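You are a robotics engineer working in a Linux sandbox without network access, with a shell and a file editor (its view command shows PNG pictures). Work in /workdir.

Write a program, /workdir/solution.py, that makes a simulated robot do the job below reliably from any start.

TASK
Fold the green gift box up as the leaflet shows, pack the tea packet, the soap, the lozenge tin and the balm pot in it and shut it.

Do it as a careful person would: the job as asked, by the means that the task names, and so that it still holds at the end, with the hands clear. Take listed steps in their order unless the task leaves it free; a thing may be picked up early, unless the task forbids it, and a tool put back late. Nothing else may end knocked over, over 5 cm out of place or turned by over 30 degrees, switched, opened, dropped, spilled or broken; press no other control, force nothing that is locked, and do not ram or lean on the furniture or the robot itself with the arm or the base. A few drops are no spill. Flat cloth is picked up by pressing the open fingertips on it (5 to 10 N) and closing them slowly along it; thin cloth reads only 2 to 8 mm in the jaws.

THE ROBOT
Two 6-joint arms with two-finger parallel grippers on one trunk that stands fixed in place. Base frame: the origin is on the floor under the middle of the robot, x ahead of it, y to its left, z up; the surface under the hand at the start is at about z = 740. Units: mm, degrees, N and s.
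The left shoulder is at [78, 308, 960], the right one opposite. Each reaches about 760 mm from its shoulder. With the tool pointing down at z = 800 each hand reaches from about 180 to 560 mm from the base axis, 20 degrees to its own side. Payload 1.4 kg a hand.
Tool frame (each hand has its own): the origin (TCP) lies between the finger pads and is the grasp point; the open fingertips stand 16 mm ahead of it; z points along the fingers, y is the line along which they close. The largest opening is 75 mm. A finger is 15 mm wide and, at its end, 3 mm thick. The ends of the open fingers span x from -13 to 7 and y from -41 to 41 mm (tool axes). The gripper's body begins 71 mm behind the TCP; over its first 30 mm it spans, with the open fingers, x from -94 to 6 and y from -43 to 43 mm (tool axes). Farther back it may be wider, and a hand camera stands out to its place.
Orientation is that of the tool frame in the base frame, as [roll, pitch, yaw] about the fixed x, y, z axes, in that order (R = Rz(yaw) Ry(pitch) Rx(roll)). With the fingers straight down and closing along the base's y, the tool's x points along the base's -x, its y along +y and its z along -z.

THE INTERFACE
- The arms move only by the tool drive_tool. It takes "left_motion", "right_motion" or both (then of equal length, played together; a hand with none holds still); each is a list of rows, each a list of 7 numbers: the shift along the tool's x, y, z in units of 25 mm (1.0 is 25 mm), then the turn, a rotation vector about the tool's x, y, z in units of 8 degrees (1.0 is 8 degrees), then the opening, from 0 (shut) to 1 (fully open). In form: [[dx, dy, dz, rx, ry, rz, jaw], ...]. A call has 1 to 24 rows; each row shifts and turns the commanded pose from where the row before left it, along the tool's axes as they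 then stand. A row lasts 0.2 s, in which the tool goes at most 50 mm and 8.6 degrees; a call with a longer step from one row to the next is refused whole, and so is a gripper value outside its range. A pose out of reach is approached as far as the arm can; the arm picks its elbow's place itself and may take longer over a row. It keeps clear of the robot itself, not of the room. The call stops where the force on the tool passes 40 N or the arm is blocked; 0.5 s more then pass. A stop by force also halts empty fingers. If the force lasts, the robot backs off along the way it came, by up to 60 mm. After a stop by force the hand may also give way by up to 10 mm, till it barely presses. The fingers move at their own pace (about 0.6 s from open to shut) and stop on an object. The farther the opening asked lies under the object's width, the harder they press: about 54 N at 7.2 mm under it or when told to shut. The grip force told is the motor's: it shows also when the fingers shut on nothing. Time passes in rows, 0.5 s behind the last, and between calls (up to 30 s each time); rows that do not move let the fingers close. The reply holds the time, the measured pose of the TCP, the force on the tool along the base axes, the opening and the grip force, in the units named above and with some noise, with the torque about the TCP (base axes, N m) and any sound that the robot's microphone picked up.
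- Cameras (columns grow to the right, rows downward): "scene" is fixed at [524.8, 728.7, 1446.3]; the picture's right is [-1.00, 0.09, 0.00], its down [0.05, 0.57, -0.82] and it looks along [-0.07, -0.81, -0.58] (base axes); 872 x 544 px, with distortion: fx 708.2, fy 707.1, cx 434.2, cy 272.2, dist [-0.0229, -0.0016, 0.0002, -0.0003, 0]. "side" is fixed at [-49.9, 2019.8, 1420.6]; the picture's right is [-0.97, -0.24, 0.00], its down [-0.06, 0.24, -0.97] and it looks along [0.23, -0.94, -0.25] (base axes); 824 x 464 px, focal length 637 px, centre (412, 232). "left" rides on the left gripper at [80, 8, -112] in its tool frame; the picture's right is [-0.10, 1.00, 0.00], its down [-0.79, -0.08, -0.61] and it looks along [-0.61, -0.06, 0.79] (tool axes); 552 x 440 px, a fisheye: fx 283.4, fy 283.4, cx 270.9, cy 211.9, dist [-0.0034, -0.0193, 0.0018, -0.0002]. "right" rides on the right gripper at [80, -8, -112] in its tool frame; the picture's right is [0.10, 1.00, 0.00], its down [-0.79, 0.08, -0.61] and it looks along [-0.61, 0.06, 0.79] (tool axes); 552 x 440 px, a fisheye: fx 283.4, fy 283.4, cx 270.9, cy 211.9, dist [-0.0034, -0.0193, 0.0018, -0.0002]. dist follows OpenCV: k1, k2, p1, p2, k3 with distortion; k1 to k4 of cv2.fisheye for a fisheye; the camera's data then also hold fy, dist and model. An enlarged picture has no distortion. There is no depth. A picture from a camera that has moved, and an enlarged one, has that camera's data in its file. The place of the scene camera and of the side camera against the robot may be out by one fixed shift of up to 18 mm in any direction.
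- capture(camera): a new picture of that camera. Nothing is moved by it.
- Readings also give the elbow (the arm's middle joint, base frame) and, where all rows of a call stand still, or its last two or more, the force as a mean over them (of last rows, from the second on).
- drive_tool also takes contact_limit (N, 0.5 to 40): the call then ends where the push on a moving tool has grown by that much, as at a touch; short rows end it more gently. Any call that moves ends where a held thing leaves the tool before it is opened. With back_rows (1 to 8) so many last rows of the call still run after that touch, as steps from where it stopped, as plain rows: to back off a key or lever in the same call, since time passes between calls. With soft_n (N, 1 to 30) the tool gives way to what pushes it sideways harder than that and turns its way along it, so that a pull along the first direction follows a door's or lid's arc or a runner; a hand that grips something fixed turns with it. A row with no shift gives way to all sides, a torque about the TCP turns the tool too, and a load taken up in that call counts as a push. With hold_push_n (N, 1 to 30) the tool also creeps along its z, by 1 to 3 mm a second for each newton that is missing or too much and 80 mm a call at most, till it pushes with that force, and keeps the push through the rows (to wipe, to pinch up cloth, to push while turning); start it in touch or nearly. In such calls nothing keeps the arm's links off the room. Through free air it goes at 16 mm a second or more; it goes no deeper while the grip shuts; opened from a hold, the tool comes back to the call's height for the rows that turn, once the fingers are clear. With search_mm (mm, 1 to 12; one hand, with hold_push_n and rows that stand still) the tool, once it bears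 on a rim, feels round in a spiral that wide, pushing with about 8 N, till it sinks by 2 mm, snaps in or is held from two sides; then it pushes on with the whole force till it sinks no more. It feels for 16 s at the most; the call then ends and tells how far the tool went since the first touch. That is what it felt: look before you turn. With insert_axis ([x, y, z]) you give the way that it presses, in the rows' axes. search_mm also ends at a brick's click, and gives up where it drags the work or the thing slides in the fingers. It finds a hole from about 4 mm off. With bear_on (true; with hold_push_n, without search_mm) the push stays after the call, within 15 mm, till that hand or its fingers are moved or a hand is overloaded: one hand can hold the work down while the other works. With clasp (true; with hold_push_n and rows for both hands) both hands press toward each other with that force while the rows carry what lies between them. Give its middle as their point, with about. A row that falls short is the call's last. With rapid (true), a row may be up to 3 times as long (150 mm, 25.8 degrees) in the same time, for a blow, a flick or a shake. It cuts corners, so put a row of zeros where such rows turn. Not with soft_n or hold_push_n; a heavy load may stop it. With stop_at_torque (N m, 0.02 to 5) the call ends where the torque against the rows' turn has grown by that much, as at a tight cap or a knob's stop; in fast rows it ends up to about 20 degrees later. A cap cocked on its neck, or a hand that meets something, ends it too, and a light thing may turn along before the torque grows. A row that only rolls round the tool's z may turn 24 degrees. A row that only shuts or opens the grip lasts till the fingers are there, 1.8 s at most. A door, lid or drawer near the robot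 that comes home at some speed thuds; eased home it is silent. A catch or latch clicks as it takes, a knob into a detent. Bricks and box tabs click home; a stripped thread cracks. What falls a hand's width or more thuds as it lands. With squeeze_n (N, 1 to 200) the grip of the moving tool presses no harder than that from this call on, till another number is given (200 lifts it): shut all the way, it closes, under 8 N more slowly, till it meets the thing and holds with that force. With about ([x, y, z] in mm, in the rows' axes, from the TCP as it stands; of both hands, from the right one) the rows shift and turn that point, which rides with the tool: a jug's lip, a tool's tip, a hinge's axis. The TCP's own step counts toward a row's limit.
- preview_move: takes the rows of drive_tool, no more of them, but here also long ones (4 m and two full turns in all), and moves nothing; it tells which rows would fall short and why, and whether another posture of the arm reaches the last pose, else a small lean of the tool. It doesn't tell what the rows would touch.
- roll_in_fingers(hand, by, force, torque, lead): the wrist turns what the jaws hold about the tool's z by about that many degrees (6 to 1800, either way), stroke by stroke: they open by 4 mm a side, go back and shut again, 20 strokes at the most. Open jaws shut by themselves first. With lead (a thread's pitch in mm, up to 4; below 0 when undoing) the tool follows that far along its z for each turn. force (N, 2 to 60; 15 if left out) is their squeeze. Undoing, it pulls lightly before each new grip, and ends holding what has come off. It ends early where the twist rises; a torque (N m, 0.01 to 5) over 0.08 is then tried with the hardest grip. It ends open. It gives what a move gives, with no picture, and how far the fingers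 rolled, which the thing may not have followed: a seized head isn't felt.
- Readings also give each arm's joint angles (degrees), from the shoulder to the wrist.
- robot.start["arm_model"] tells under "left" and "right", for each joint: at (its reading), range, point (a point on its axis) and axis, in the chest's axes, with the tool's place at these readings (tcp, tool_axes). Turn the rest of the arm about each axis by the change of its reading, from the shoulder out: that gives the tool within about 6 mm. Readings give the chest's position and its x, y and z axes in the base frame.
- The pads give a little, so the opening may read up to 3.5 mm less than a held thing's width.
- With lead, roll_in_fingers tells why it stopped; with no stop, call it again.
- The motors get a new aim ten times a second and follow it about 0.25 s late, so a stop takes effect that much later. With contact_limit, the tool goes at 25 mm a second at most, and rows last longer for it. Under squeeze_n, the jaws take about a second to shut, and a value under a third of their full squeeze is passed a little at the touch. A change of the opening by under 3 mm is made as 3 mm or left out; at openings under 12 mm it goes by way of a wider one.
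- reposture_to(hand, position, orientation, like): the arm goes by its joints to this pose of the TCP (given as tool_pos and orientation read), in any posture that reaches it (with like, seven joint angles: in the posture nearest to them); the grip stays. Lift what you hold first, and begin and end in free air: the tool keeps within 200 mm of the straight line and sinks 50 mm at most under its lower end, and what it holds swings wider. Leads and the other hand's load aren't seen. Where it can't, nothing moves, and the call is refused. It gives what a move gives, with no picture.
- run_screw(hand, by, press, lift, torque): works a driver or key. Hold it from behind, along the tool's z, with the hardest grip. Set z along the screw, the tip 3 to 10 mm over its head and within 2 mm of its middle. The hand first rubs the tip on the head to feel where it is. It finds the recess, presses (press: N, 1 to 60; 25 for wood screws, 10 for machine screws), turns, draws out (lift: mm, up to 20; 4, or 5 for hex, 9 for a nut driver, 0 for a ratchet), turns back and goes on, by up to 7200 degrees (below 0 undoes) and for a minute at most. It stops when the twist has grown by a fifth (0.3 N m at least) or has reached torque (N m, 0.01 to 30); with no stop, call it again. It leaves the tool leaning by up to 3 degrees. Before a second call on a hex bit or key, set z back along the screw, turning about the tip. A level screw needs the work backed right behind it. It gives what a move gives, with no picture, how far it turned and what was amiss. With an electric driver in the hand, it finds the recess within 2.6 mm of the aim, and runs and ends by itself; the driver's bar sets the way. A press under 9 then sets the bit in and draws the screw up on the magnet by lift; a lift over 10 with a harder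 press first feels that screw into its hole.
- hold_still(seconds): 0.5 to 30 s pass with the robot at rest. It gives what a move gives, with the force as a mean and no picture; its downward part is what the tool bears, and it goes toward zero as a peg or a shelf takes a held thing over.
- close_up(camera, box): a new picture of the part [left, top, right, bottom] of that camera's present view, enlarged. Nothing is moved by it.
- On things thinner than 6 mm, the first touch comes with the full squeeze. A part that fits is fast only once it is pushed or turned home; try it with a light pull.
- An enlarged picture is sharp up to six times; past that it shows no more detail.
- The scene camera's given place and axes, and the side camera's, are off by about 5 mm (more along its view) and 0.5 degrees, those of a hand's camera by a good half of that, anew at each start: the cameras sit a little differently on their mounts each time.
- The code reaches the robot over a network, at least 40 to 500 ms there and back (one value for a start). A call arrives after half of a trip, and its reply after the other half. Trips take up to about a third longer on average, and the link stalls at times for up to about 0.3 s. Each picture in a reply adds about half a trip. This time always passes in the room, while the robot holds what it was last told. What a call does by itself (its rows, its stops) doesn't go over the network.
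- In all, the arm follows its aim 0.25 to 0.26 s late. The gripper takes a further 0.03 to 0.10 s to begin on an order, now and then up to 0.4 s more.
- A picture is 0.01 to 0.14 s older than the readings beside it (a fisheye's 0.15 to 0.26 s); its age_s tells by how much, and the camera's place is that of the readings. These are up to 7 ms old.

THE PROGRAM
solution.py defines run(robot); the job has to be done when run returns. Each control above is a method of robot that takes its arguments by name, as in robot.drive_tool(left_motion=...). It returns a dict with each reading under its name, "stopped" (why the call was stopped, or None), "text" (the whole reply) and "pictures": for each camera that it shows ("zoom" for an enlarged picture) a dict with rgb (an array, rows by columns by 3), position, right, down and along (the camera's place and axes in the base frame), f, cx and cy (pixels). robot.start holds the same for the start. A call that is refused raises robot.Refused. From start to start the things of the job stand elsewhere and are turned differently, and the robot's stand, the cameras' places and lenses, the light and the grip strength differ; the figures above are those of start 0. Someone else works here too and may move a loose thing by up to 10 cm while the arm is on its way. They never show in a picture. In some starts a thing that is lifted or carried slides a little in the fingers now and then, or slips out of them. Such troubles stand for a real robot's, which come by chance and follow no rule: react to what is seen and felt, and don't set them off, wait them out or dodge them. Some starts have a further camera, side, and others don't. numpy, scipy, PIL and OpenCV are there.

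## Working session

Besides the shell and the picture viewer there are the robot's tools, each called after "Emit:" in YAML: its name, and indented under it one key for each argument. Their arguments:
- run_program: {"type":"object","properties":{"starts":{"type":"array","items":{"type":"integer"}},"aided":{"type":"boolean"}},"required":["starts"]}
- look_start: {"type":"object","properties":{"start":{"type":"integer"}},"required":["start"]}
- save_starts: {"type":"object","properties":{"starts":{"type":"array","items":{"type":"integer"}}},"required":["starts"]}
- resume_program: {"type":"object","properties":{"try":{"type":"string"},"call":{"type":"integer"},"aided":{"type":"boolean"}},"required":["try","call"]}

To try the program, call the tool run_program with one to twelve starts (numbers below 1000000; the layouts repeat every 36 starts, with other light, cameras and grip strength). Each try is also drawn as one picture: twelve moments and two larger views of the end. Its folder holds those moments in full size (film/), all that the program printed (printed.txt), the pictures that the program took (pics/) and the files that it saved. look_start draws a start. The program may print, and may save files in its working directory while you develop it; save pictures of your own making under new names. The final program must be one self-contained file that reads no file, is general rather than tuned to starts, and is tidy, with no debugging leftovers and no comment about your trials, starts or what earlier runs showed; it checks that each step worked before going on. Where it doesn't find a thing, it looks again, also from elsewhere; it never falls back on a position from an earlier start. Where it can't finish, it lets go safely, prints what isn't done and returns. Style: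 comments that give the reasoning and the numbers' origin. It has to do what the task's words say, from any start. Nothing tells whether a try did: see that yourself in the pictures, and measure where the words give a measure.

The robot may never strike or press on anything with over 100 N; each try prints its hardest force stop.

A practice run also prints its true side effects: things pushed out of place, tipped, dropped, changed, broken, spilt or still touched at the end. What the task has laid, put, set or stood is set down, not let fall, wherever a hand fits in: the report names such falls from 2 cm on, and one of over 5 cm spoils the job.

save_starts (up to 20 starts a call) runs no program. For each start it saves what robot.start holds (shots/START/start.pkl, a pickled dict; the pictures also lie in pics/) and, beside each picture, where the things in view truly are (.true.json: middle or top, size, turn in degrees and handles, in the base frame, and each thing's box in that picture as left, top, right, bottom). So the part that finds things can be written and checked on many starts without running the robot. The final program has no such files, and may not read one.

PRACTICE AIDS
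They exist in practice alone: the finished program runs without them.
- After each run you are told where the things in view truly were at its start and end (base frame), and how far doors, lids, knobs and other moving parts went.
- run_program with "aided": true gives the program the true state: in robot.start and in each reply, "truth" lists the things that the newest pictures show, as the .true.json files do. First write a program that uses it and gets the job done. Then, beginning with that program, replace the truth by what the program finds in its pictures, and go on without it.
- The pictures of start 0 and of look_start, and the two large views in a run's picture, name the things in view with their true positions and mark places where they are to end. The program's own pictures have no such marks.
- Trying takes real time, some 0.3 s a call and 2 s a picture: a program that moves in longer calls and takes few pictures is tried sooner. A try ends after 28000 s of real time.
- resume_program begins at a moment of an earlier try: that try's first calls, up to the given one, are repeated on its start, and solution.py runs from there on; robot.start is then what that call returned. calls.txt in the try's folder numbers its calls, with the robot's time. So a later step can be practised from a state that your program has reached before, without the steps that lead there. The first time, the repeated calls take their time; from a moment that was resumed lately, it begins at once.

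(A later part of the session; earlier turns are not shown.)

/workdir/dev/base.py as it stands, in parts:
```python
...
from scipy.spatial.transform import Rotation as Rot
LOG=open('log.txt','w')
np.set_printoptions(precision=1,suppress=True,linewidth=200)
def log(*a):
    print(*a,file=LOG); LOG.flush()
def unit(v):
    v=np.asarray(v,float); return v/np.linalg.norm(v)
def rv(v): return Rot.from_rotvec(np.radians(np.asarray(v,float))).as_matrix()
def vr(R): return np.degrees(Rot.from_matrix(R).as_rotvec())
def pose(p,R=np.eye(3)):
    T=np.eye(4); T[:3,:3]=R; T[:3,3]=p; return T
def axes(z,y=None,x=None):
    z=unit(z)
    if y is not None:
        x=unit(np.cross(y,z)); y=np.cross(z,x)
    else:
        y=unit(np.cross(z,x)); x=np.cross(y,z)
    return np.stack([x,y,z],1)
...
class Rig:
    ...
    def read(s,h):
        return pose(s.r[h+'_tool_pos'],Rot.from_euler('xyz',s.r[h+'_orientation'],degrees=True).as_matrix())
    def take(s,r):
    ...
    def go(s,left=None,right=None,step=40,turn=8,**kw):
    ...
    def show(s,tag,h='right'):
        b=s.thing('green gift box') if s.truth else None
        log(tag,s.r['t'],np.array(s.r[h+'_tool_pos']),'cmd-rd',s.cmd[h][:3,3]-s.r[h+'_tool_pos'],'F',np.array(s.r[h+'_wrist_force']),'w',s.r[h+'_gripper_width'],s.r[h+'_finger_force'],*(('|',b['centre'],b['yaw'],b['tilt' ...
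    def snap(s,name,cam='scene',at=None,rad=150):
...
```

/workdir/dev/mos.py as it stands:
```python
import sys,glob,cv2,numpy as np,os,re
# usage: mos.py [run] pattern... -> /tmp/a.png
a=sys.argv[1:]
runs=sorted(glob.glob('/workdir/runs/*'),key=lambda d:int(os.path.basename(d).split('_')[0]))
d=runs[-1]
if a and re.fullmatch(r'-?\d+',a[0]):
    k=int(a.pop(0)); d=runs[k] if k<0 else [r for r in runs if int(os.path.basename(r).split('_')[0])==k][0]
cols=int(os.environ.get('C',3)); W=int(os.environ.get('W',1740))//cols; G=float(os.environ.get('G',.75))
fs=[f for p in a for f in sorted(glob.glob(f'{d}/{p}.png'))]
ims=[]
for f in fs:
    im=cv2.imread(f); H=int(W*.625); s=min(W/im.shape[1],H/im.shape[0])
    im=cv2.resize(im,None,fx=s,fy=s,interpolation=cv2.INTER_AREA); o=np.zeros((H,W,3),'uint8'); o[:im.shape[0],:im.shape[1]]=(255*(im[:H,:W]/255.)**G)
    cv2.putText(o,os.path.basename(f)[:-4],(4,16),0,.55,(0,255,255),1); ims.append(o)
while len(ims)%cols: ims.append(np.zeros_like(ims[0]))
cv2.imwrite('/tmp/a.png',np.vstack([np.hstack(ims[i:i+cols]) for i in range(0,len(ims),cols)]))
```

View /tmp/b.png

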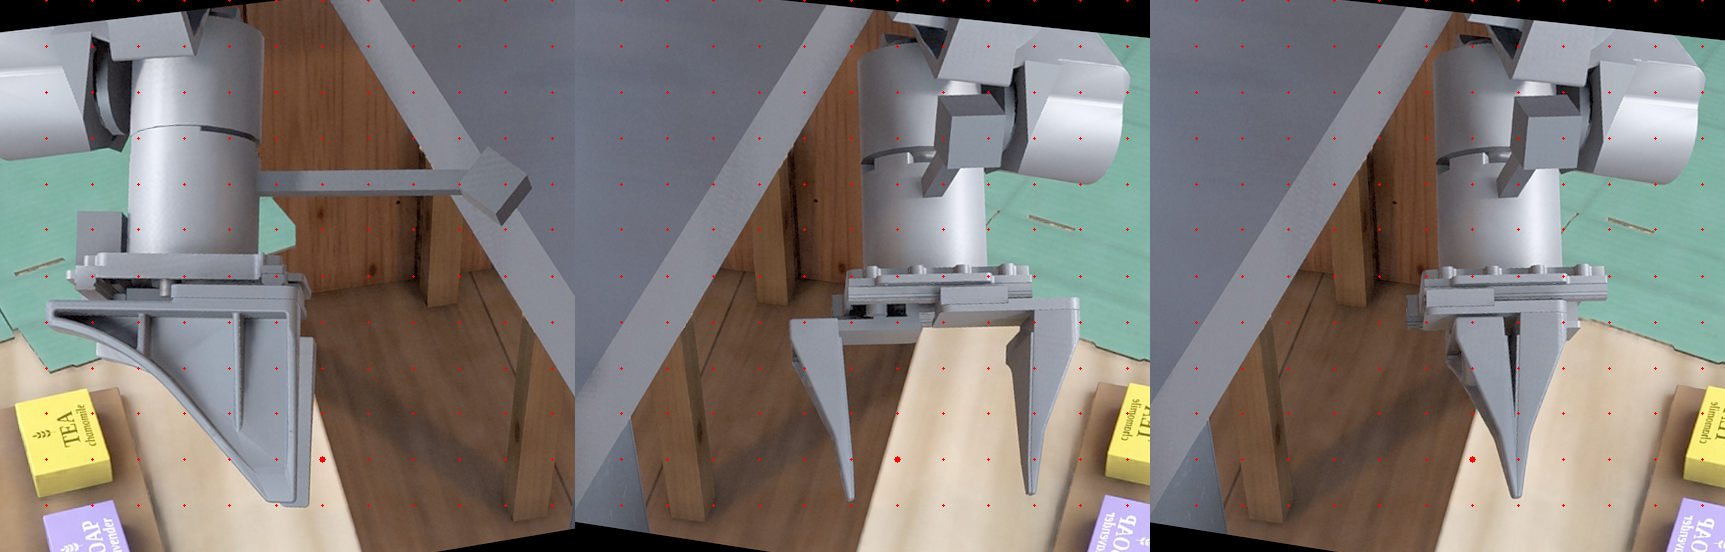

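View /tmp/a.png

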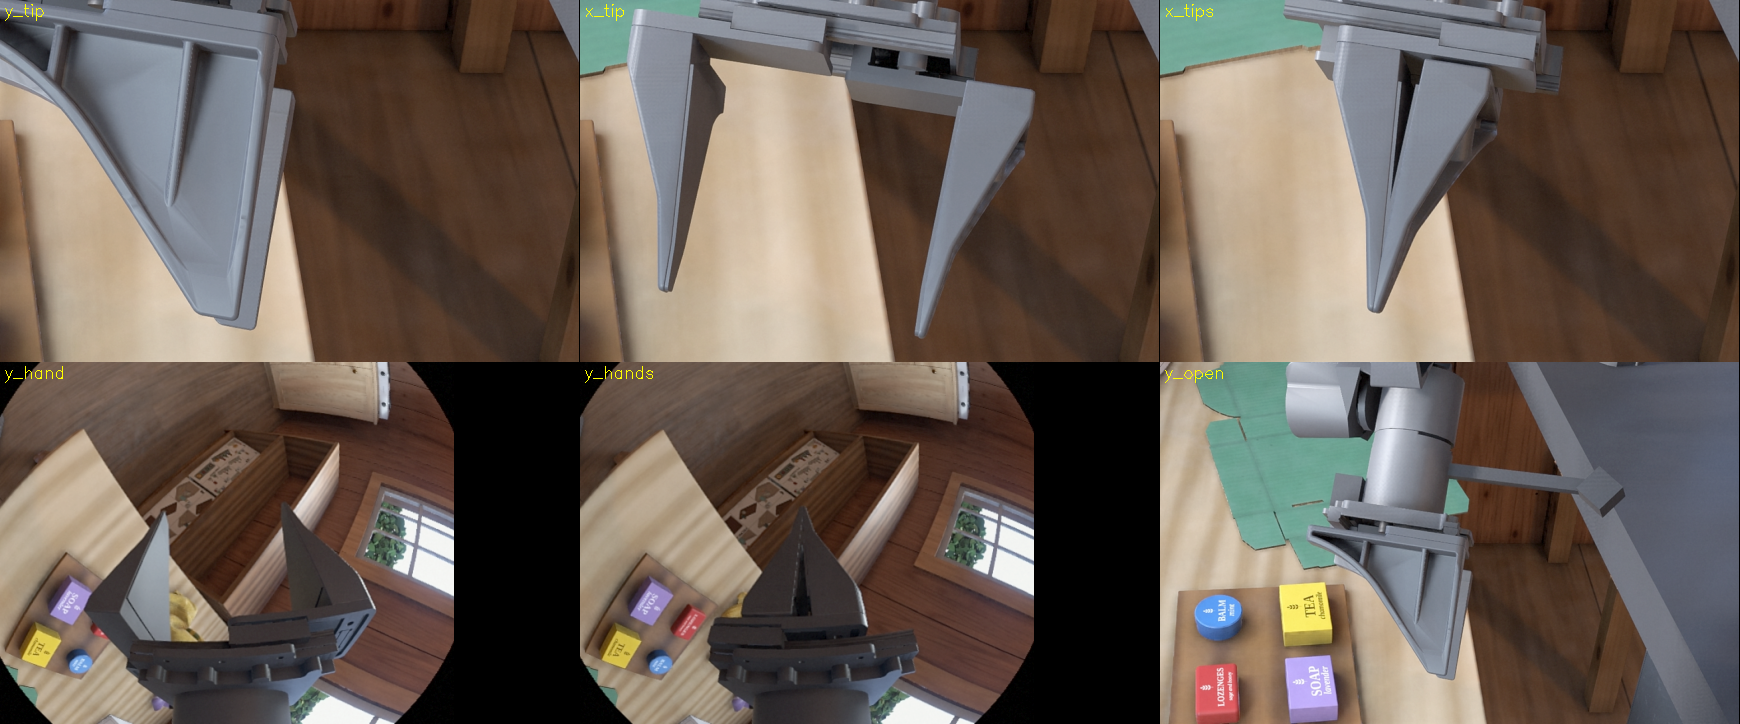

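```bash
cd /workdir/dev
cat > model.py <<'E'
from scipy.optimize import least_squares
from scipy import ndimage
TABLE=740.0; HALF=0.8
def _sym(pts): return pts+[(-x,y) for x,y in pts[::-1]]
PANELS={ # name: parent, hinge point, hinge axis, outline
 'base':(None,None,None,_sym([(86.3,-75.6),(86.3,75.6)])),
 'front':('base',(0,-75.6),(-1,0),_sym([(87.2,-124),(87.2,-75.6)])),
 'top':('front',(0,-124),(-1,0),_sym([(84.3,-130),(84.3,-124)])),
 'inner':('top',(0,-130),(-1,0),_sym([(28.7,-176.7),(31,-179.4),(63,-179.4),(65.3,-176.7),(80.5,-176.7),(84.3,-130)])),
 'back':('base',(0,75.6),(1,0),_sym([(87.2,75.6),(87.2,124.3)])),
 'lid':('back',(0,124.3),(1,0),_sym([(82.4,124.3),(82.4,267.3)])),
 'tuck':('lid',(0,267.3),(1,0),_sym([(77.4,267.3),(66.5,308.6)])),
}
for _n,_s in(('R',1),('L',-1)):
    _m=lambda pts:[(_s*x,y) for x,y in pts][::_s]
    PANELS['side'+_n]=('base',(_s*86.3,0),(0,-_s),_m([(86.3,-72.7),(134.6,-72.7),(134.6,72.7),(86.3,72.7)]))
    PANELS['fear'+_n]=('side'+_n,(0,-72.7),(-1,0),_m([(88.4,-132.8),(123,-132.8),(132.5,-113.7),(132.5,-72.7),(88.4,-72.7)]))
    PANELS['bear'+_n]=('side'+_n,(0,72.7),(1,0),_m([(88.4,72.7),(132.5,72.7),(132.5,108.5),(123,127.8),(88.4,127.8)]))
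    PANELS['wing'+_n]=('lid',(_s*82.4,0),(0,-_s),_m([(82.4,130),(88,132),(95,137),(104,146),(115,160),(124.4,175),(124.4,245.3),(82.4,260.6)]))
def panel_poses(ang):
    out={}
    for n,(par,p,ax,_) in PANELS.items():
        if par is None: out[n]=np.eye(4); continue
        R=rv(np.array([*ax,0.])*ang.get(n,0.)); p=np.array([*p,0.])
        out[n]=out[par]@pose(p-R@p,R)
    return out
def app(T,P): return np.asarray(P,float)@T[:3,:3].T+T[:3,3]
def inv(T): return pose(-T[:3,:3].T@T[:3,3],T[:3,:3].T)
def inside(poly,P):
    poly=np.asarray(poly,float); a=poly; b=np.roll(poly,-1,0); x=P[:,0,None]; y=P[:,1,None]
    c=((a[:,1]>y)!=(b[:,1]>y))&(x<(b[:,0]-a[:,0])*(y-a[:,1])/(b[:,1]-a[:,1]+1e-12)+a[:,0])
    return c.sum(1)%2==1
def flat_outline(gap=4.0):
    P=[];N=[]
    for n,(_,_,_,poly) in PANELS.items():
        poly=np.array(poly,float)
        for a,b in zip(poly,np.roll(poly,-1,0)):
            L=np.linalg.norm(b-a)
            if L<6: continue
            t=(b-a)/L; k=max(1,int((L-4)/gap))
            for s in (np.arange(k)+.5)/k*(L-4)+2: P.append(a+t*s); N.append([t[1],-t[0]])
    P=np.array(P);N=np.array(N); ok=np.ones(len(P),bool)
    for _,_,_,poly in PANELS.values():
        for d in(1,3,6): ok&=~inside(poly,P+N*d)
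    return np.c_[P[ok],np.full(ok.sum(),HALF)],np.c_[N[ok],np.zeros(ok.sum())]
OUT_P,OUT_N=flat_outline()
def cam_pose(c):
    U,_,V=np.linalg.svd(np.stack([c['right'],c['down'],c['along']],1)); return pose(c['position'],U@V)
def proj(c,P):
    "camera-frame points to pixels"
    x,y,z=np.moveaxis(P,-1,0); m=c.get('model')
    if m=='fisheye':
        r=np.hypot(x,y)+1e-9; t=np.arctan2(r,z); k=c['dist']; t2=t*t
        td=t*(1+t2*(k[0]+t2*(k[1]+t2*(k[2]+t2*k[3])))); a=x/r*td; b=y/r*td
    else:
        z=np.maximum(z,1e-3); a=x/z; b=y/z
        if m=='radial':
            k1,k2,p1,p2,k3=c['dist']; r2=np.minimum(a*a+b*b,2); s=1+k1*r2+k2*r2**2+k3*r2**3
            a,b=a*s+2*p1*a*b+p2*(r2+2*a*a), b*s+p1*(r2+2*b*b)+2*p2*a*b
    return np.stack([c['f']*a+c['cx']-.5,c.get('fy',c['f'])*b+c['cy']-.5],-1)
def sample(img,uv):
    sh=uv.shape[:-1]; u=uv.reshape(-1,2).astype('f4'); n=len(u); w=1000; pad=(-n)%w
    u=np.r_[u,np.zeros((pad,2),'f4')].reshape(-1,w,2)
    o=cv2.remap(img,u[...,0],u[...,1],cv2.INTER_LINEAR,borderMode=cv2.BORDER_CONSTANT,borderValue=(np.nan,)*4)
    return o.reshape(-1,*img.shape[2:])[:n].reshape(*sh,*img.shape[2:])
def greenness(rgb):
    f=rgb.astype('f4'); return (f[...,1]-f[...,0])/(f[...,1]+f[...,0]+12)
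def small(x): return pose(x[:3],rv(x[3:6]))
def find_edges(c,T,P,N,reach):
    "T: box->camera. returns measured pixel, pixel normal, ok"
    img=c['rgb'].astype('f4')
    uv=proj(c,app(T,P)); tan=np.cross(N,[0,0,1.]); d=proj(c,app(T,P+tan))-uv; o=proj(c,app(T,P+N))-uv
    d/=np.linalg.norm(d,axis=1)[:,None]+1e-9; n=np.c_[d[:,1],-d[:,0]]; n*=np.sign((n*o).sum(1))[:,None]
    s=np.arange(-reach-3,reach+3.01,.5)
    prof=sum(sample(img,uv[:,None]+n[:,None]*s[:,None]+d[:,None]*k) for k in(-1,0,1))/3
    g=greenness(prof); lin=prof[...,1]-prof[...,0]
    gi=g[:,:-12]; go=g[:,12:]
    grad=(lin[:,4:-8]-lin[:,8:-4])/(np.abs(lin[:,:-12]-lin[:,12:])+6)
    sc=np.nan_to_num(np.where((gi>.07)&(go<-.015),grad*(1-.3*np.abs(s[6:-6])/reach),0))
    k=sc.argmax(1); i=np.arange(len(P)); ok=(sc[i,k]>.25)&(app(T,P)[:,2]>10)
    win=np.clip(k[:,None]+np.arange(-3,4),0,sc.shape[1]-1); w=np.maximum(np.nan_to_num(grad[i[:,None],win])-.5*np.nan_to_num(grad[i,k])[:,None],0)+1e-9
    e=(w*s[6:-6][win]).sum(1)/w.sum(1)
    return uv+n*e[:,None],n,ok
def fit_flat(c,T,reaches=(30,20,10,5,3,3),sig=(30,5)):
    T0=T.copy(); x=np.zeros(6)
    for reach in reaches:
        m,n,ok=find_edges(c,small(x)@T0,OUT_P,OUT_N,reach)
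        if ok.sum()<20: return T0,0,99,None
        Q=app(T0,OUT_P[ok]); m=m[ok]; n=n[ok]
        def res(x): return np.r_[((proj(c,app(small(x),Q))-m)*n).sum(1),x[:3]/sig[0],x[3:]/sig[1]]
        r=least_squares(res,x,loss='cauchy',f_scale=max(.4,reach/6),max_nfev=15); x=r.x
    e=np.zeros(len(OUT_P))*np.nan; e[ok]=r.fun[:-6]
    return small(x)@T0,int((np.abs(r.fun[:-6])<1).sum()),float(np.median(np.abs(r.fun[:-6]))),e
def draw(c,T,ang={},scale=2):
    im=cv2.resize(c['rgb'][:,:,::-1],None,fx=scale,fy=scale,interpolation=cv2.INTER_CUBIC).copy()
    for n,M in panel_poses(ang).items():
        poly=np.array(PANELS[n][3],float); pts=np.vstack([np.linspace(a,b,int(np.linalg.norm(b-a)/3)+2) for a,b in zip(poly,np.roll(poly,-1,0))])
        for u in proj(c,app(T@M,np.c_[pts,np.full(len(pts),HALF)])):
            if np.abs(u).max()<5000: cv2.circle(im,tuple(int(v) for v in (u+.5)*scale),1,(0,0,255),-1)
    return im
def true_box(truth):
    th={t['name']:t for t in truth}; b=th['green gift box']; A=[(0,0)];B=[b['centre'][:2]]
    for n,p in [('front wall',(0,-75.6)),('right side',(86.3,0)),('left side',(-86.3,0)),('back wall',(0,75.6))]:
        if 'green gift box '+n in th: A.append(p); B.append(th['green gift box '+n]['pivot'][:2])
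    A=np.array(A,float);B=np.array(B,float); a=A-A.mean(0); bb=B-B.mean(0)
    y0=np.radians(b['yaw']); w=15000
    yaw=np.arctan2((a[:,0]*bb[:,1]-a[:,1]*bb[:,0]).sum()+w*np.sin(y0),(a*bb).sum()+w*np.cos(y0))
    R=rv([0,0,np.degrees(yaw)]); return pose([*(B.mean(0)-R[:2,:2]@A.mean(0)),TABLE+HALF],R)
class Kin:
    USE=[0,1,3,4,5,6]
    def __init__(s,m,chest=(0,0,960.)):
        s.at=np.array(m['at'])[s.USE]; s.range=np.array(m['range'])[s.USE]
        s.pt=np.array(m['point'])[s.USE]+chest; s.ax=np.array([unit(m['axis'][i]) for i in s.USE])
        U,_,V=np.linalg.svd(np.array(m['tool_axes']).T); s.T0=pose(np.array(m['tcp'])+chest,U@V)
        s.K=[np.cross(np.eye(3),a) for a in s.ax]; s.K2=[k@k for k in s.K]
    def fk(s,q,full=False):
        R=np.eye(3); p=np.zeros(3); P=np.empty((6,3));A=np.empty((6,3))
        for i,a in enumerate(np.radians(q-s.at)):
            P[i]=R@s.pt[i]+p; A[i]=R@s.ax[i]
            R=R@(np.eye(3)+np.sin(a)*s.K[i]+(1-np.cos(a))*s.K2[i]); p=P[i]-R@s.pt[i]
        T=pose(p,R)@s.T0
        return (T,P,A) if full else T
    def ik(s,T,q,margin=2):
        q=np.array(q,float)
        for _ in range(40):
            C,P,A=s.fk(q,True); e=np.r_[T[:3,3]-C[:3,3],np.radians(vr(T[:3,:3]@C[:3,:3].T))*200]
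            if np.linalg.norm(e)<.2: break
            J=np.r_[np.cross(A,C[:3,3]-P).T,A.T*200]
            dq=np.degrees(J.T@np.linalg.solve(J@J.T+100*np.eye(6),e)); dq*=min(1,20/np.abs(dq).max())
            q=np.clip(q+dq,s.range[:,0]+margin,s.range[:,1]-margin)
        return q,np.linalg.norm(e)
E
cat > e2.py <<'E'
def run(robot):
    g=Rig(robot); B=true_box(g.truth); rng=np.random.default_rng(1)
    for h in('right','left'):
        K=Kin(robot.start['arm_model'][h]); q=np.array(g.r[h+'_joint angles'])[K.USE]; n=0; home=g.cmd[h].copy()
        sh=np.array([60,-300 if h=='right' else 300,0])
        for _ in range(3000):
            if n>=(22 if h=='right' else 14): break
            p=app(B,[rng.uniform(-110,110),rng.uniform(-150,150),rng.uniform(60,150)])
            if p[0]>520: continue
            out=unit((p-sh)*[1,1,0]); lat=np.cross([0,0,1],out)
            z=rv(-lat*rng.uniform(-15,50))@rv(out*rng.uniform(-30,30))@[0,0,-1.]
            R=axes(z,x=-out)@rv([0,0,rng.uniform(-90,90)]); T=pose(p,R)
            q1,e=K.ik(T,q,8)
            if e>1 or np.abs(q1-q).max()>100: continue
            cam=app(T,[80,0,-112]); d=R@[-.61,0,.79]
            if d[2]>-.55 or np.linalg.norm((cam+d*(741-cam[2])/d[2]-app(B,[0,40,0]))[:2])>150: continue
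            way=[K.fk(q+(q1-q)*t) for t in np.linspace(0,1,6)[1:]]
            if min(w[2,3] for w in way)<795: continue
            g.go(**{h:way}); q=q1; g.show(f'{h}{n}',h); g.snap(f'c{h}{n:02d}',cam=h); n+=1
        g.go(**{h:[K.fk(q+(K.at-q)*t) for t in np.linspace(0,1,6)[1:]]})
        if h=='right': g.go(right=pose([250,-450,1000],home[:3,:3]))
    pickle.dump({k:v for k,v in robot.start.items() if k!='pictures'},open('start.pkl','wb'))
E
./mk base.py model.py e2.py
```

```text
(no output)
```

Emit:
run_program:
  starts: [15,25]
  aided: true

```text
start 15: the program ran to its end; ended at 104 s after 75 calls; force stops 0; side effects: none; picture: runs/007_start15/film.png
truly, at the start (base frame, mm): green gift box middle [417.0, -201.0, 741.0], turned 164.0 degrees; tea packet middle [387.0, 77.0, 758.0], turned -92.0 degrees; green gift box inside top [416.0, -203.0, 742.0], turned 164.0 degrees; soap middle [394.0, 173.0, 758.0], turned -92.0 degrees; lozenge tin middle [478.0, 166.0, 757.0], turned -92.0 degrees; balm pot middle [471.0, 71.0, 757.0], turned -94.0 degrees; green gift box right side middle [311.0, -171.0, 741.0], turned to -0.0 degrees (shut 90.0, open 0.0); green gift box right front ear middle [339.0, -73.0, 741.0], turned to -0.0 degrees (shut 90.0, open 0.0); goods board middle [433.0, 122.0, 744.0], turned -94.0 degrees; green gift box front wall middle [445.0, -105.0, 741.0], turned to -0.0 degrees (shut 90.0, open 0.0); green gift box right back ear middle [283.0, -266.0, 741.0], turned to 0.0 degrees (shut 90.0, open 0.0); green gift box wall top middle [452.0, -79.0, 741.0], turned to -0.0 degrees (shut 90.0, open 0.0); green gift box inner wall middle [459.0, -53.0, 741.0], turned to -0.0 degrees (shut 90.0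, open 0.0); green gift box back wall middle [389.0, -297.0, 741.0], turned to -0.0 degrees (shut 90.0, open 0.0); green gift box left side middle [523.0, -232.0, 741.0], turned to -0.0 degrees (shut 90.0, open 0.0); green gift box left front ear middle [551.0, -134.0, 741.0], turned to -0.0 degrees (shut 90.0, open 0.0)
truly, at the end (base frame, mm): green gift box middle [417.0, -201.0, 741.0], turned 164.0 degrees; tea packet middle [387.0, 77.0, 758.0], turned -92.0 degrees; green gift box inside top [416.0, -203.0, 742.0], turned 164.0 degrees; soap middle [394.0, 173.0, 758.0], turned -92.0 degrees; lozenge tin middle [478.0, 166.0, 757.0], turned -92.0 degrees; balm pot middle [471.0, 71.0, 757.0], turned -94.0 degrees; goods board middle [433.0, 122.0, 744.0], turned -94.0 degrees; green gift box right lid wing middle [265.0, -364.0, 741.0], turned to 0.0 degrees (shut 90.0, open 0.0); green gift box lid flap middle [337.0, -477.0, 741.0], turned to 0.0 degrees (shut 90.0, open 0.0); green gift box lid middle [363.0, -389.0, 741.0], turned to -0.0 degrees (shut 90.0, open 0.0); green gift box right front ear middle [339.0, -73.0, 741.0], turned to -0.0 degrees (shut 90.0, open 0.0); green gift box inner wall middle [459.0, -53.0, 741.0], turned to -0.0 degrees (shut 90.0, open 0.0); green gift box right back ear middle [283.0, -266.0, 741.0], turned to 0.0 degrees (shut 90.0, open 0.0); green gift box wall top middle [452.0, -79.0, 741.0], turned to -0.0 degrees (shut 90.0, open 0.0); green gift box back wall middle [389.0, -297.0, 741.0], turned to -0.0 degrees (shut 90.0, open 0.0); green gift box left lid wing middle [459.0, -420.0, 741.0], turned to 0.0 degrees (shut 90.0, open 0.0)
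truly, parts that move: green gift box right side turns from 90 (shut) to 0 (open) degrees: -0 at the start, -0 to -0 on the way, -0 at the end; green gift box right front ear turns from 90 (shut) to 0 (open) degrees: -0 at the start, -0 to -0 on the way, -0 at the end; green gift box front wall turns from 90 (shut) to 0 (open) degrees: -0 at the start, -0 to -0 on the way, -0 at the end; green gift box right back ear turns from 90 (shut) to 0 (open) degrees: 0 at the start, 0 to 0 on the way, 0 at the end; green gift box wall top turns from 90 (shut) to 0 (open) degrees: -0 at the start, -0 to -0 on the way, -0 at the end; green gift box inner wall turns from 90 (shut) to 0 (open) degrees: -0 at the start, -0 to -0 on the way, -0 at the end; green gift box back wall turns from 90 (shut) to 0 (open) degrees: -0 at the start, -0 to -0 on the way, -0 at the end; green gift box left side turns from 90 (shut) to 0 (open) degrees: -0 at the start, -0 to -0 on the way, -0 at the end

start 25: the program ran to its end; ended at 108 s after 75 calls; force stops 0; side effects: none; picture: runs/007_start25/film.png
truly, at the start (base frame, mm): green gift box middle [424.0, -193.0, 741.0], turned -171.0 degrees; tea packet middle [394.0, 82.0, 758.0], turned -92.0 degrees; green gift box inside top [425.0, -194.0, 742.0], turned -171.0 degrees; soap middle [400.0, 178.0, 758.0], turned -92.0 degrees; lozenge tin middle [484.0, 173.0, 757.0], turned -92.0 degrees; balm pot middle [478.0, 77.0, 757.0], turned -94.0 degrees; green gift box right side middle [315.0, -210.0, 741.0], turned to 0.0 degrees (shut 90.0, open 0.0); green gift box right front ear middle [299.0, -109.0, 741.0], turned to -0.0 degrees (shut 90.0, open 0.0); goods board middle [439.0, 128.0, 744.0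], turned -94.0 degrees; green gift box right back ear middle [331.0, -308.0, 741.0], turned to 0.0 degrees (shut 90.0, open 0.0); green gift box front wall middle [409.0, -94.0, 741.0], turned to -0.0 degrees (shut 90.0, open 0.0); green gift box back wall middle [440.0, -291.0, 741.0], turned to -0.0 degrees (shut 90.0, open 0.0); green gift box wall top middle [405.0, -67.0, 741.0], turned to -0.0 degrees (shut 90.0, open 0.0); green gift box inner wall middle [401.0, -41.0, 741.0], turned to -0.0 degrees (shut 90.0, open 0.0); green gift box left side middle [534.0, -175.0, 741.0], turned to 0.0 degrees (shut 90.0, open 0.0); green gift box left front ear middle [518.0, -75.0, 741.0], turned to -0.0 degrees (shut 90.0, open 0.0)
truly, at the end (base frame, mm): green gift box middle [424.0, -193.0, 741.0], turned -171.0 degrees; tea packet middle [394.0, 82.0, 758.0], turned -92.0 degrees; green gift box inside top [425.0, -194.0, 742.0], turned -171.0 degrees; soap middle [400.0, 178.0, 758.0], turned -92.0 degrees; lozenge tin middle [484.0, 173.0, 757.0], turned -92.0 degrees; balm pot middle [478.0, 77.0, 757.0], turned -94.0 degrees; goods board middle [439.0, 128.0, 744.0], turned -94.0 degrees; green gift box inner wall middle [401.0, -41.0, 741.0], turned to -0.0 degrees (shut 90.0, open 0.0); green gift box right lid wing middle [355.0, -405.0, 741.0], turned to 0.0 degrees (shut 90.0, open 0.0); green gift box wall top middle [405.0, -67.0, 741.0], turned to -0.0 degrees (shut 90.0, open 0.0); green gift box right back ear middle [331.0, -308.0, 741.0], turned to 0.0 degrees (shut 90.0, open 0.0); green gift box right front ear middle [299.0, -109.0, 741.0], turned to -0.0 degrees (shut 90.0, open 0.0); green gift box front wall middle [409.0, -94.0, 741.0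], turned to -0.0 degrees (shut 90.0, open 0.0); green gift box lid middle [455.0, -386.0, 741.0], turned to 0.0 degrees (shut 90.0, open 0.0); green gift box lid flap middle [469.0, -476.0, 741.0], turned to 0.0 degrees (shut 90.0, open 0.0); green gift box left front ear middle [518.0, -75.0, 741.0], turned to -0.0 degrees (shut 90.0, open 0.0)
truly, parts that move: green gift box right side turns from 90 (shut) to 0 (open) degrees: 0 at the start, 0 to 0 on the way, 0 at the end; green gift box right front ear turns from 90 (shut) to 0 (open) degrees: -0 at the start, -0 to -0 on the way, -0 at the end; green gift box right back ear turns from 90 (shut) to 0 (open) degrees: 0 at the start, 0 to 0 on the way, 0 at the end; green gift box front wall turns from 90 (shut) to 0 (open) degrees: -0 at the start, -0 to -0 on the way, -0 at the end; green gift box back wall turns from 90 (shut) to 0 (open) degrees: -0 at the start, -0 to -0 on the way, -0 at the end; green gift box wall top turns from 90 (shut) to 0 (open) degrees: -0 at the start, -0 to -0 on the way, -0 at the end; green gift box inner wall turns from 90 (shut) to 0 (open) degrees: -0 at the start, -0 to -0 on the way, -0 at the end; green gift box left side turns from 90 (shut) to 0 (open) degrees: 0 at the start, 0 to 0 on the way, 0 at the end
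```

```bash
cd /workdir/dev; cat > lib.py <<'E'
import os,glob
_d=os.path.dirname(os.path.abspath(__file__))
exec(open(_d+'/base.py').read().replace("open('log.txt','w')","__import__('sys').stdout"))
exec(open(_d+'/model.py').read())
def load(f):
    k=pickle.load(open(f+'.pkl','rb')); k['cam']['rgb']=cv2.imread(f+'.png')[:,:,::-1].copy(); return k
def readT(r,h): return pose(r[h+'_tool_pos'],Rot.from_euler('xyz',r[h+'_orientation'],degrees=True).as_matrix())
E
cat > a2.py <<'E'
from lib import *
import sys,time
for d in sys.argv[1:]:
    st=pickle.load(open(d+'/start.pkl','rb')); B=true_box(st['truth']); out=[]; ims=[]
    for f in sorted(glob.glob(d+'/c*.pkl')):
        k=load(f[:-4]); c=k['cam']; h='right' if 'cright' in f else 'left'
        C=cam_pose(c); t=time.time(); T,n,e,res=fit_flat(c,inv(C)@B); t=time.time()-t
        Ct=B@inv(T); Tr=readT(k['r'],h); Tt=Ct@inv(C)@Tr
        K=Kin(st['arm_model'][h]); q=np.array(k['r'][h+'_joint angles'])[K.USE]
        print(os.path.basename(f)[1:-4],n,round(e,2),'dp',Tt[:3,3]-Tr[:3,3],'dr',vr(Tt[:3,:3]@Tr[:3,:3].T),'q',q.round(),'fk',K.fk(q)[:3,3]-Tr[:3,3])
        out.append((h,q,Tr,Tt,n,e,res,inv(Tr)@C)); ims.append(draw(c,T,scale=1))
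    pickle.dump(out,open(d+'/fits.pk','wb'))
cv2.imwrite('/tmp/a.png',np.vstack([np.hstack(ims[i:i+9:3]) for i in (0,18)]))
E
python3 a2.py ../runs/007_start15 > /tmp/o15; python3 a2.py ../runs/007_start25 >/tmp/o25; cat /tmp/o15; awk 'NR%4==0' /tmp/o25
```

```text
left00 288 0.14 dp [ 5.7 13.2 -6.2] dr [ 2.1  1.2 -1.8] q [50. 53. 48. 69. 89. 53.] fk [0.2 0.3 0.5]
left01 152 0.08 dp [  0.5   9.4 -11.3] dr [ 2.3  0.7 -1.5] q [43. 76. 32. 41. 57. 57.] fk [-0.3 -0.3  0.2]
left02 205 0.12 dp [ 6.1  7.4 -7.6] dr [ 1.2  1.4 -1.7] q [52. 58. 53. 62. 88. 50.] fk [-0.6 -0.2 -0.2]
left03 231 0.11 dp [ 2.7  7.8 -8. ] dr [ 1.8  1.3 -1.5] q [52. 54. 64. 51. 91. 21.] fk [ 0.3 -0.2  0.6]
left04 236 0.09 dp [  3.9   7.4 -14. ] dr [ 2.3 -0.1 -1.9] q [47. 49. 74. 22. 62. 78.] fk [ 0.4 -0.   0.2]
left05 168 0.1 dp [-0.   6.2 -6.6] dr [ 0.5  0.2 -1.9] q [37. 73. 32. 66. 62. 81.] fk [0.2 0.2 0.7]
left06 248 0.1 dp [ 13.1  10.2 -10.3] dr [ 1.9  0.6 -1.1] q [54. 55. 70. 25. 66. 74.] fk [-0.4  0.4 -0.3]
left07 244 0.12 dp [  8.1  10.7 -15.8] dr [ 2.3 -0.2 -1.5] q [58. 58. 58. 30. 67. 75.] fk [0.1 0.  0.4]
left08 220 0.09 dp [  4.9   7.8 -10.5] dr [ 2.2  0.5 -1.8] q [51. 48. 70. 35. 80. 71.] fk [ 0.1 -0.   0.3]
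left09 188 0.09 dp [ 4.5  9.6 -9.7] dr [ 2.8  1.3 -1.9] q [54. 43. 89. 21. 97. 75.] fk [ 0.2 -0.3  0.2]
left10 249 0.14 dp [ 1.2  5.1 -5.4] dr [ 0.4  0.6 -1.4] q [ 41.  66.  35.  74.  62. -14.] fk [ 0.1  0.2 -0.1]
left11 182 0.11 dp [ 3.2  7.  -6.3] dr [ 0.9  0.7 -2.1] q [40. 55. 69. 48. 60. 78.] fk [-0.   0.  -0.4]
left12 208 0.09 dp [  8.2  11.6 -10.4] dr [ 2.1  1.6 -1.5] q [55. 53. 54. 50. 90. 78.] fk [0.5 0.1 0.4]
left13 197 0.08 dp [ 4.4  8.5 -9.3] dr [ 2.8  0.2 -1.5] q [52. 55. 73. 23. 79. 76.] fk [ 0.7 -0.1  0.5]
right00 121 0.11 dp [ 4.1  0.4 -4.7] dr [-1.1 -3.3  0.4] q [20. 41. 84. 70. 77. -3.] fk [ 0.2  0.1 -0.4]
right01 119 0.08 dp [2.5 2.1 3.4] dr [-0.8 -2.5  0.1] q [ 13.  31. 105.  35. 114. -10.] fk [ 0. -0.  0.]
right02 192 0.14 dp [-0.9 -2.8 -0.1] dr [-1.8 -2.6  0. ] q [14. 44. 68. 64. 91. 81.] fk [0.  0.4 0.6]
right03 204 0.13 dp [ 3.  -3.2 -5.6] dr [-1.8 -2.9  0.2] q [16. 33. 95. 67. 83. 62.] fk [-0.4 -0.1  0.1]
right04 263 0.13 dp [ 3.9  2.6 -2.5] dr [-0.3 -3.3 -0.3] q [ 38.  38.  91.  61. 104.  51.] fk [0.1 0.2 0.3]
right05 211 0.1 dp [4.  1.5 2.6] dr [-1.2 -2.4 -0.2] q [  6.  15. 114.  43.  94. -20.] fk [ 0.3 -0.4  0.1]
right06 157 0.16 dp [ 0.1 -2.1 -6.2] dr [-2.2 -2.9  0.9] q [ 3. 53. 57. 79. 62. 30.] fk [ 0.  -0.  -0.2]
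right07 177 0.16 dp [ 3.8  3.2 -2.2] dr [-1.1 -3.4  0. ] q [ 24.  52.  62.  74. 106.  18.] fk [ 0.3  0.2 -0.1]
right08 143 0.16 dp [ 2.3 -2.2 -6.4] dr [-2.4 -1.9  0.7] q [-9. 54. 68. 72. 65. -8.] fk [ 0.1 -0.1  0.1]
right09 259 0.11 dp [ 5.   0.3 -1.8] dr [-0.9 -3.2  0.4] q [ 24.  36.  90.  68. 108.  40.] fk [-0.6  0.  -0.2]
right10 132 0.1 dp [ 2.8  5.6 -2.5] dr [-0. -3. -0.] q [ 39.  52.  75.  68. 107. -40.] fk [0.1 0.3 0.2]
right11 156 0.18 dp [ 4.   4.5 -0.7] dr [-1.5 -3.1  0.3] q [ 12.  22. 125.  42.  97. -59.] fk [-0.1  0.3  0.3]
right12 151 0.09 dp [3.3 0.6 3.2] dr [-1.2 -2.4 -0.4] q [ 14.  18. 127.  23.  79. -59.] fk [-0.4 -0.1 -0.1]
right13 110 0.21 dp [ 6.6  2.4 -1.2] dr [-0.8 -3.   0.5] q [ 20.  19. 121.  47.  96. -21.] fk [ 0.2 -0.1  0.1]
right14 189 0.13 dp [1.  3.9 5.5] dr [-0.3 -2.7 -0.4] q [ 22.  12. 144.   4. 128. -49.] fk [-0.3  0.2 -0.4]
right15 229 0.14 dp [ 6.   1.9 -2.7] dr [-0.5 -3.5  0.6] q [30. 29. 95. 68. 97. 14.] fk [-0.1 -0.1  0. ]
right16 167 0.17 dp [-3.9 -3.  -2.6] dr [-2.3 -1.2 -0.6] q [-25.  10. 162. -27.  53.  81.] fk [ 0.4 -0.   0.3]
right17 225 0.13 dp [-0.  -4.  -5.8] dr [-2.1 -2.5 -0.1] q [  3.  30. 114.  42.  63.  63.] fk [0.2 0.5 0. ]
right18 226 0.14 dp [ 1.6 -0.5 -2.1] dr [-1.7 -2.7 -0.2] q [15. 37. 79. 66. 86. 44.] fk [0.  0.2 0.3]
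right19 169 0.12 dp [ 3.3 -1.3  2.1] dr [-0.9 -2.5 -0.4] q [ 26.  28. 110.  33. 101.  38.] fk [ 0.2 -0.3  0.3]
right20 191 0.14 dp [ 3.4  2.6 -1.7] dr [-1.4 -3.4 -0.1] q [18. 42. 71. 73. 95.  8.] fk [0.1 0.2 0.3]
right21 161 0.2 dp [-2.6 -4.  -4.7] dr [-2.3 -1.8  0.5] q [-13.  30. 118.  37.  64.  64.] fk [ 0.  -0.2 -0.1]
left03 168 0.13 dp [10.9 14.7 -8.5] dr [ 2.8 -1.9  3.5] q [ 72.  52.  87.   5. 110. -88.] fk [ 0.1 -0.   0.4]
left07 131 0.21 dp [ 4.7 11.5 -5.2] dr [ 4.  -1.2  2.3] q [ 56.  42.  88.  32.  95. -17.] fk [0.5 0.2 0.1]
left11 179 0.09 dp [ 7.1 12.1 -4.3] dr [ 2.5 -1.6  3.3] q [ 67.  39. 104.  -2. 124. -73.] fk [-0.  -0.2 -0.1]
right01 201 0.1 dp [-1.3 -0.1 -0.1] dr [0.9 0.  0.7] q [19. 43. 71. 63. 90. 81.] fk [-0.5 -0.2 -0.2]
right05 228 0.1 dp [ 1.5  0.8 -0.4] dr [ 1.5 -0.4  1.1] q [  5.  24. 100.  47.  93. -20.] fk [-0.3 -0.2 -0. ]
right09 261 0.1 dp [ 0.4  1.1 -2.8] dr [ 1.6 -0.2  0.1] q [ 21.  35.  90.  69. 108.  40.] fk [ 0.2 -0.2 -0.2]
right13 193 0.13 dp [ 1.9  1.7 -2.4] dr [ 1.8 -0.8  0.4] q [ 11.  25. 112.  50.  96. -21.] fk [ 0.1 -0.3 -0.1]
right17 166 0.12 dp [-2.8  2.  -4. ] dr [ 1.5 -0.4  0.6] q [ 26.  61.  45.  80. 103.  -7.] fk [-0.1 -0.5  0.3]
right21 207 0.1 dp [ 1.1  1.6 -1.4] dr [ 1.8 -0.1  0.1] q [ 24.  32. 101.  60. 102.  54.] fk [ 0.1 -0.2  0.2]
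```

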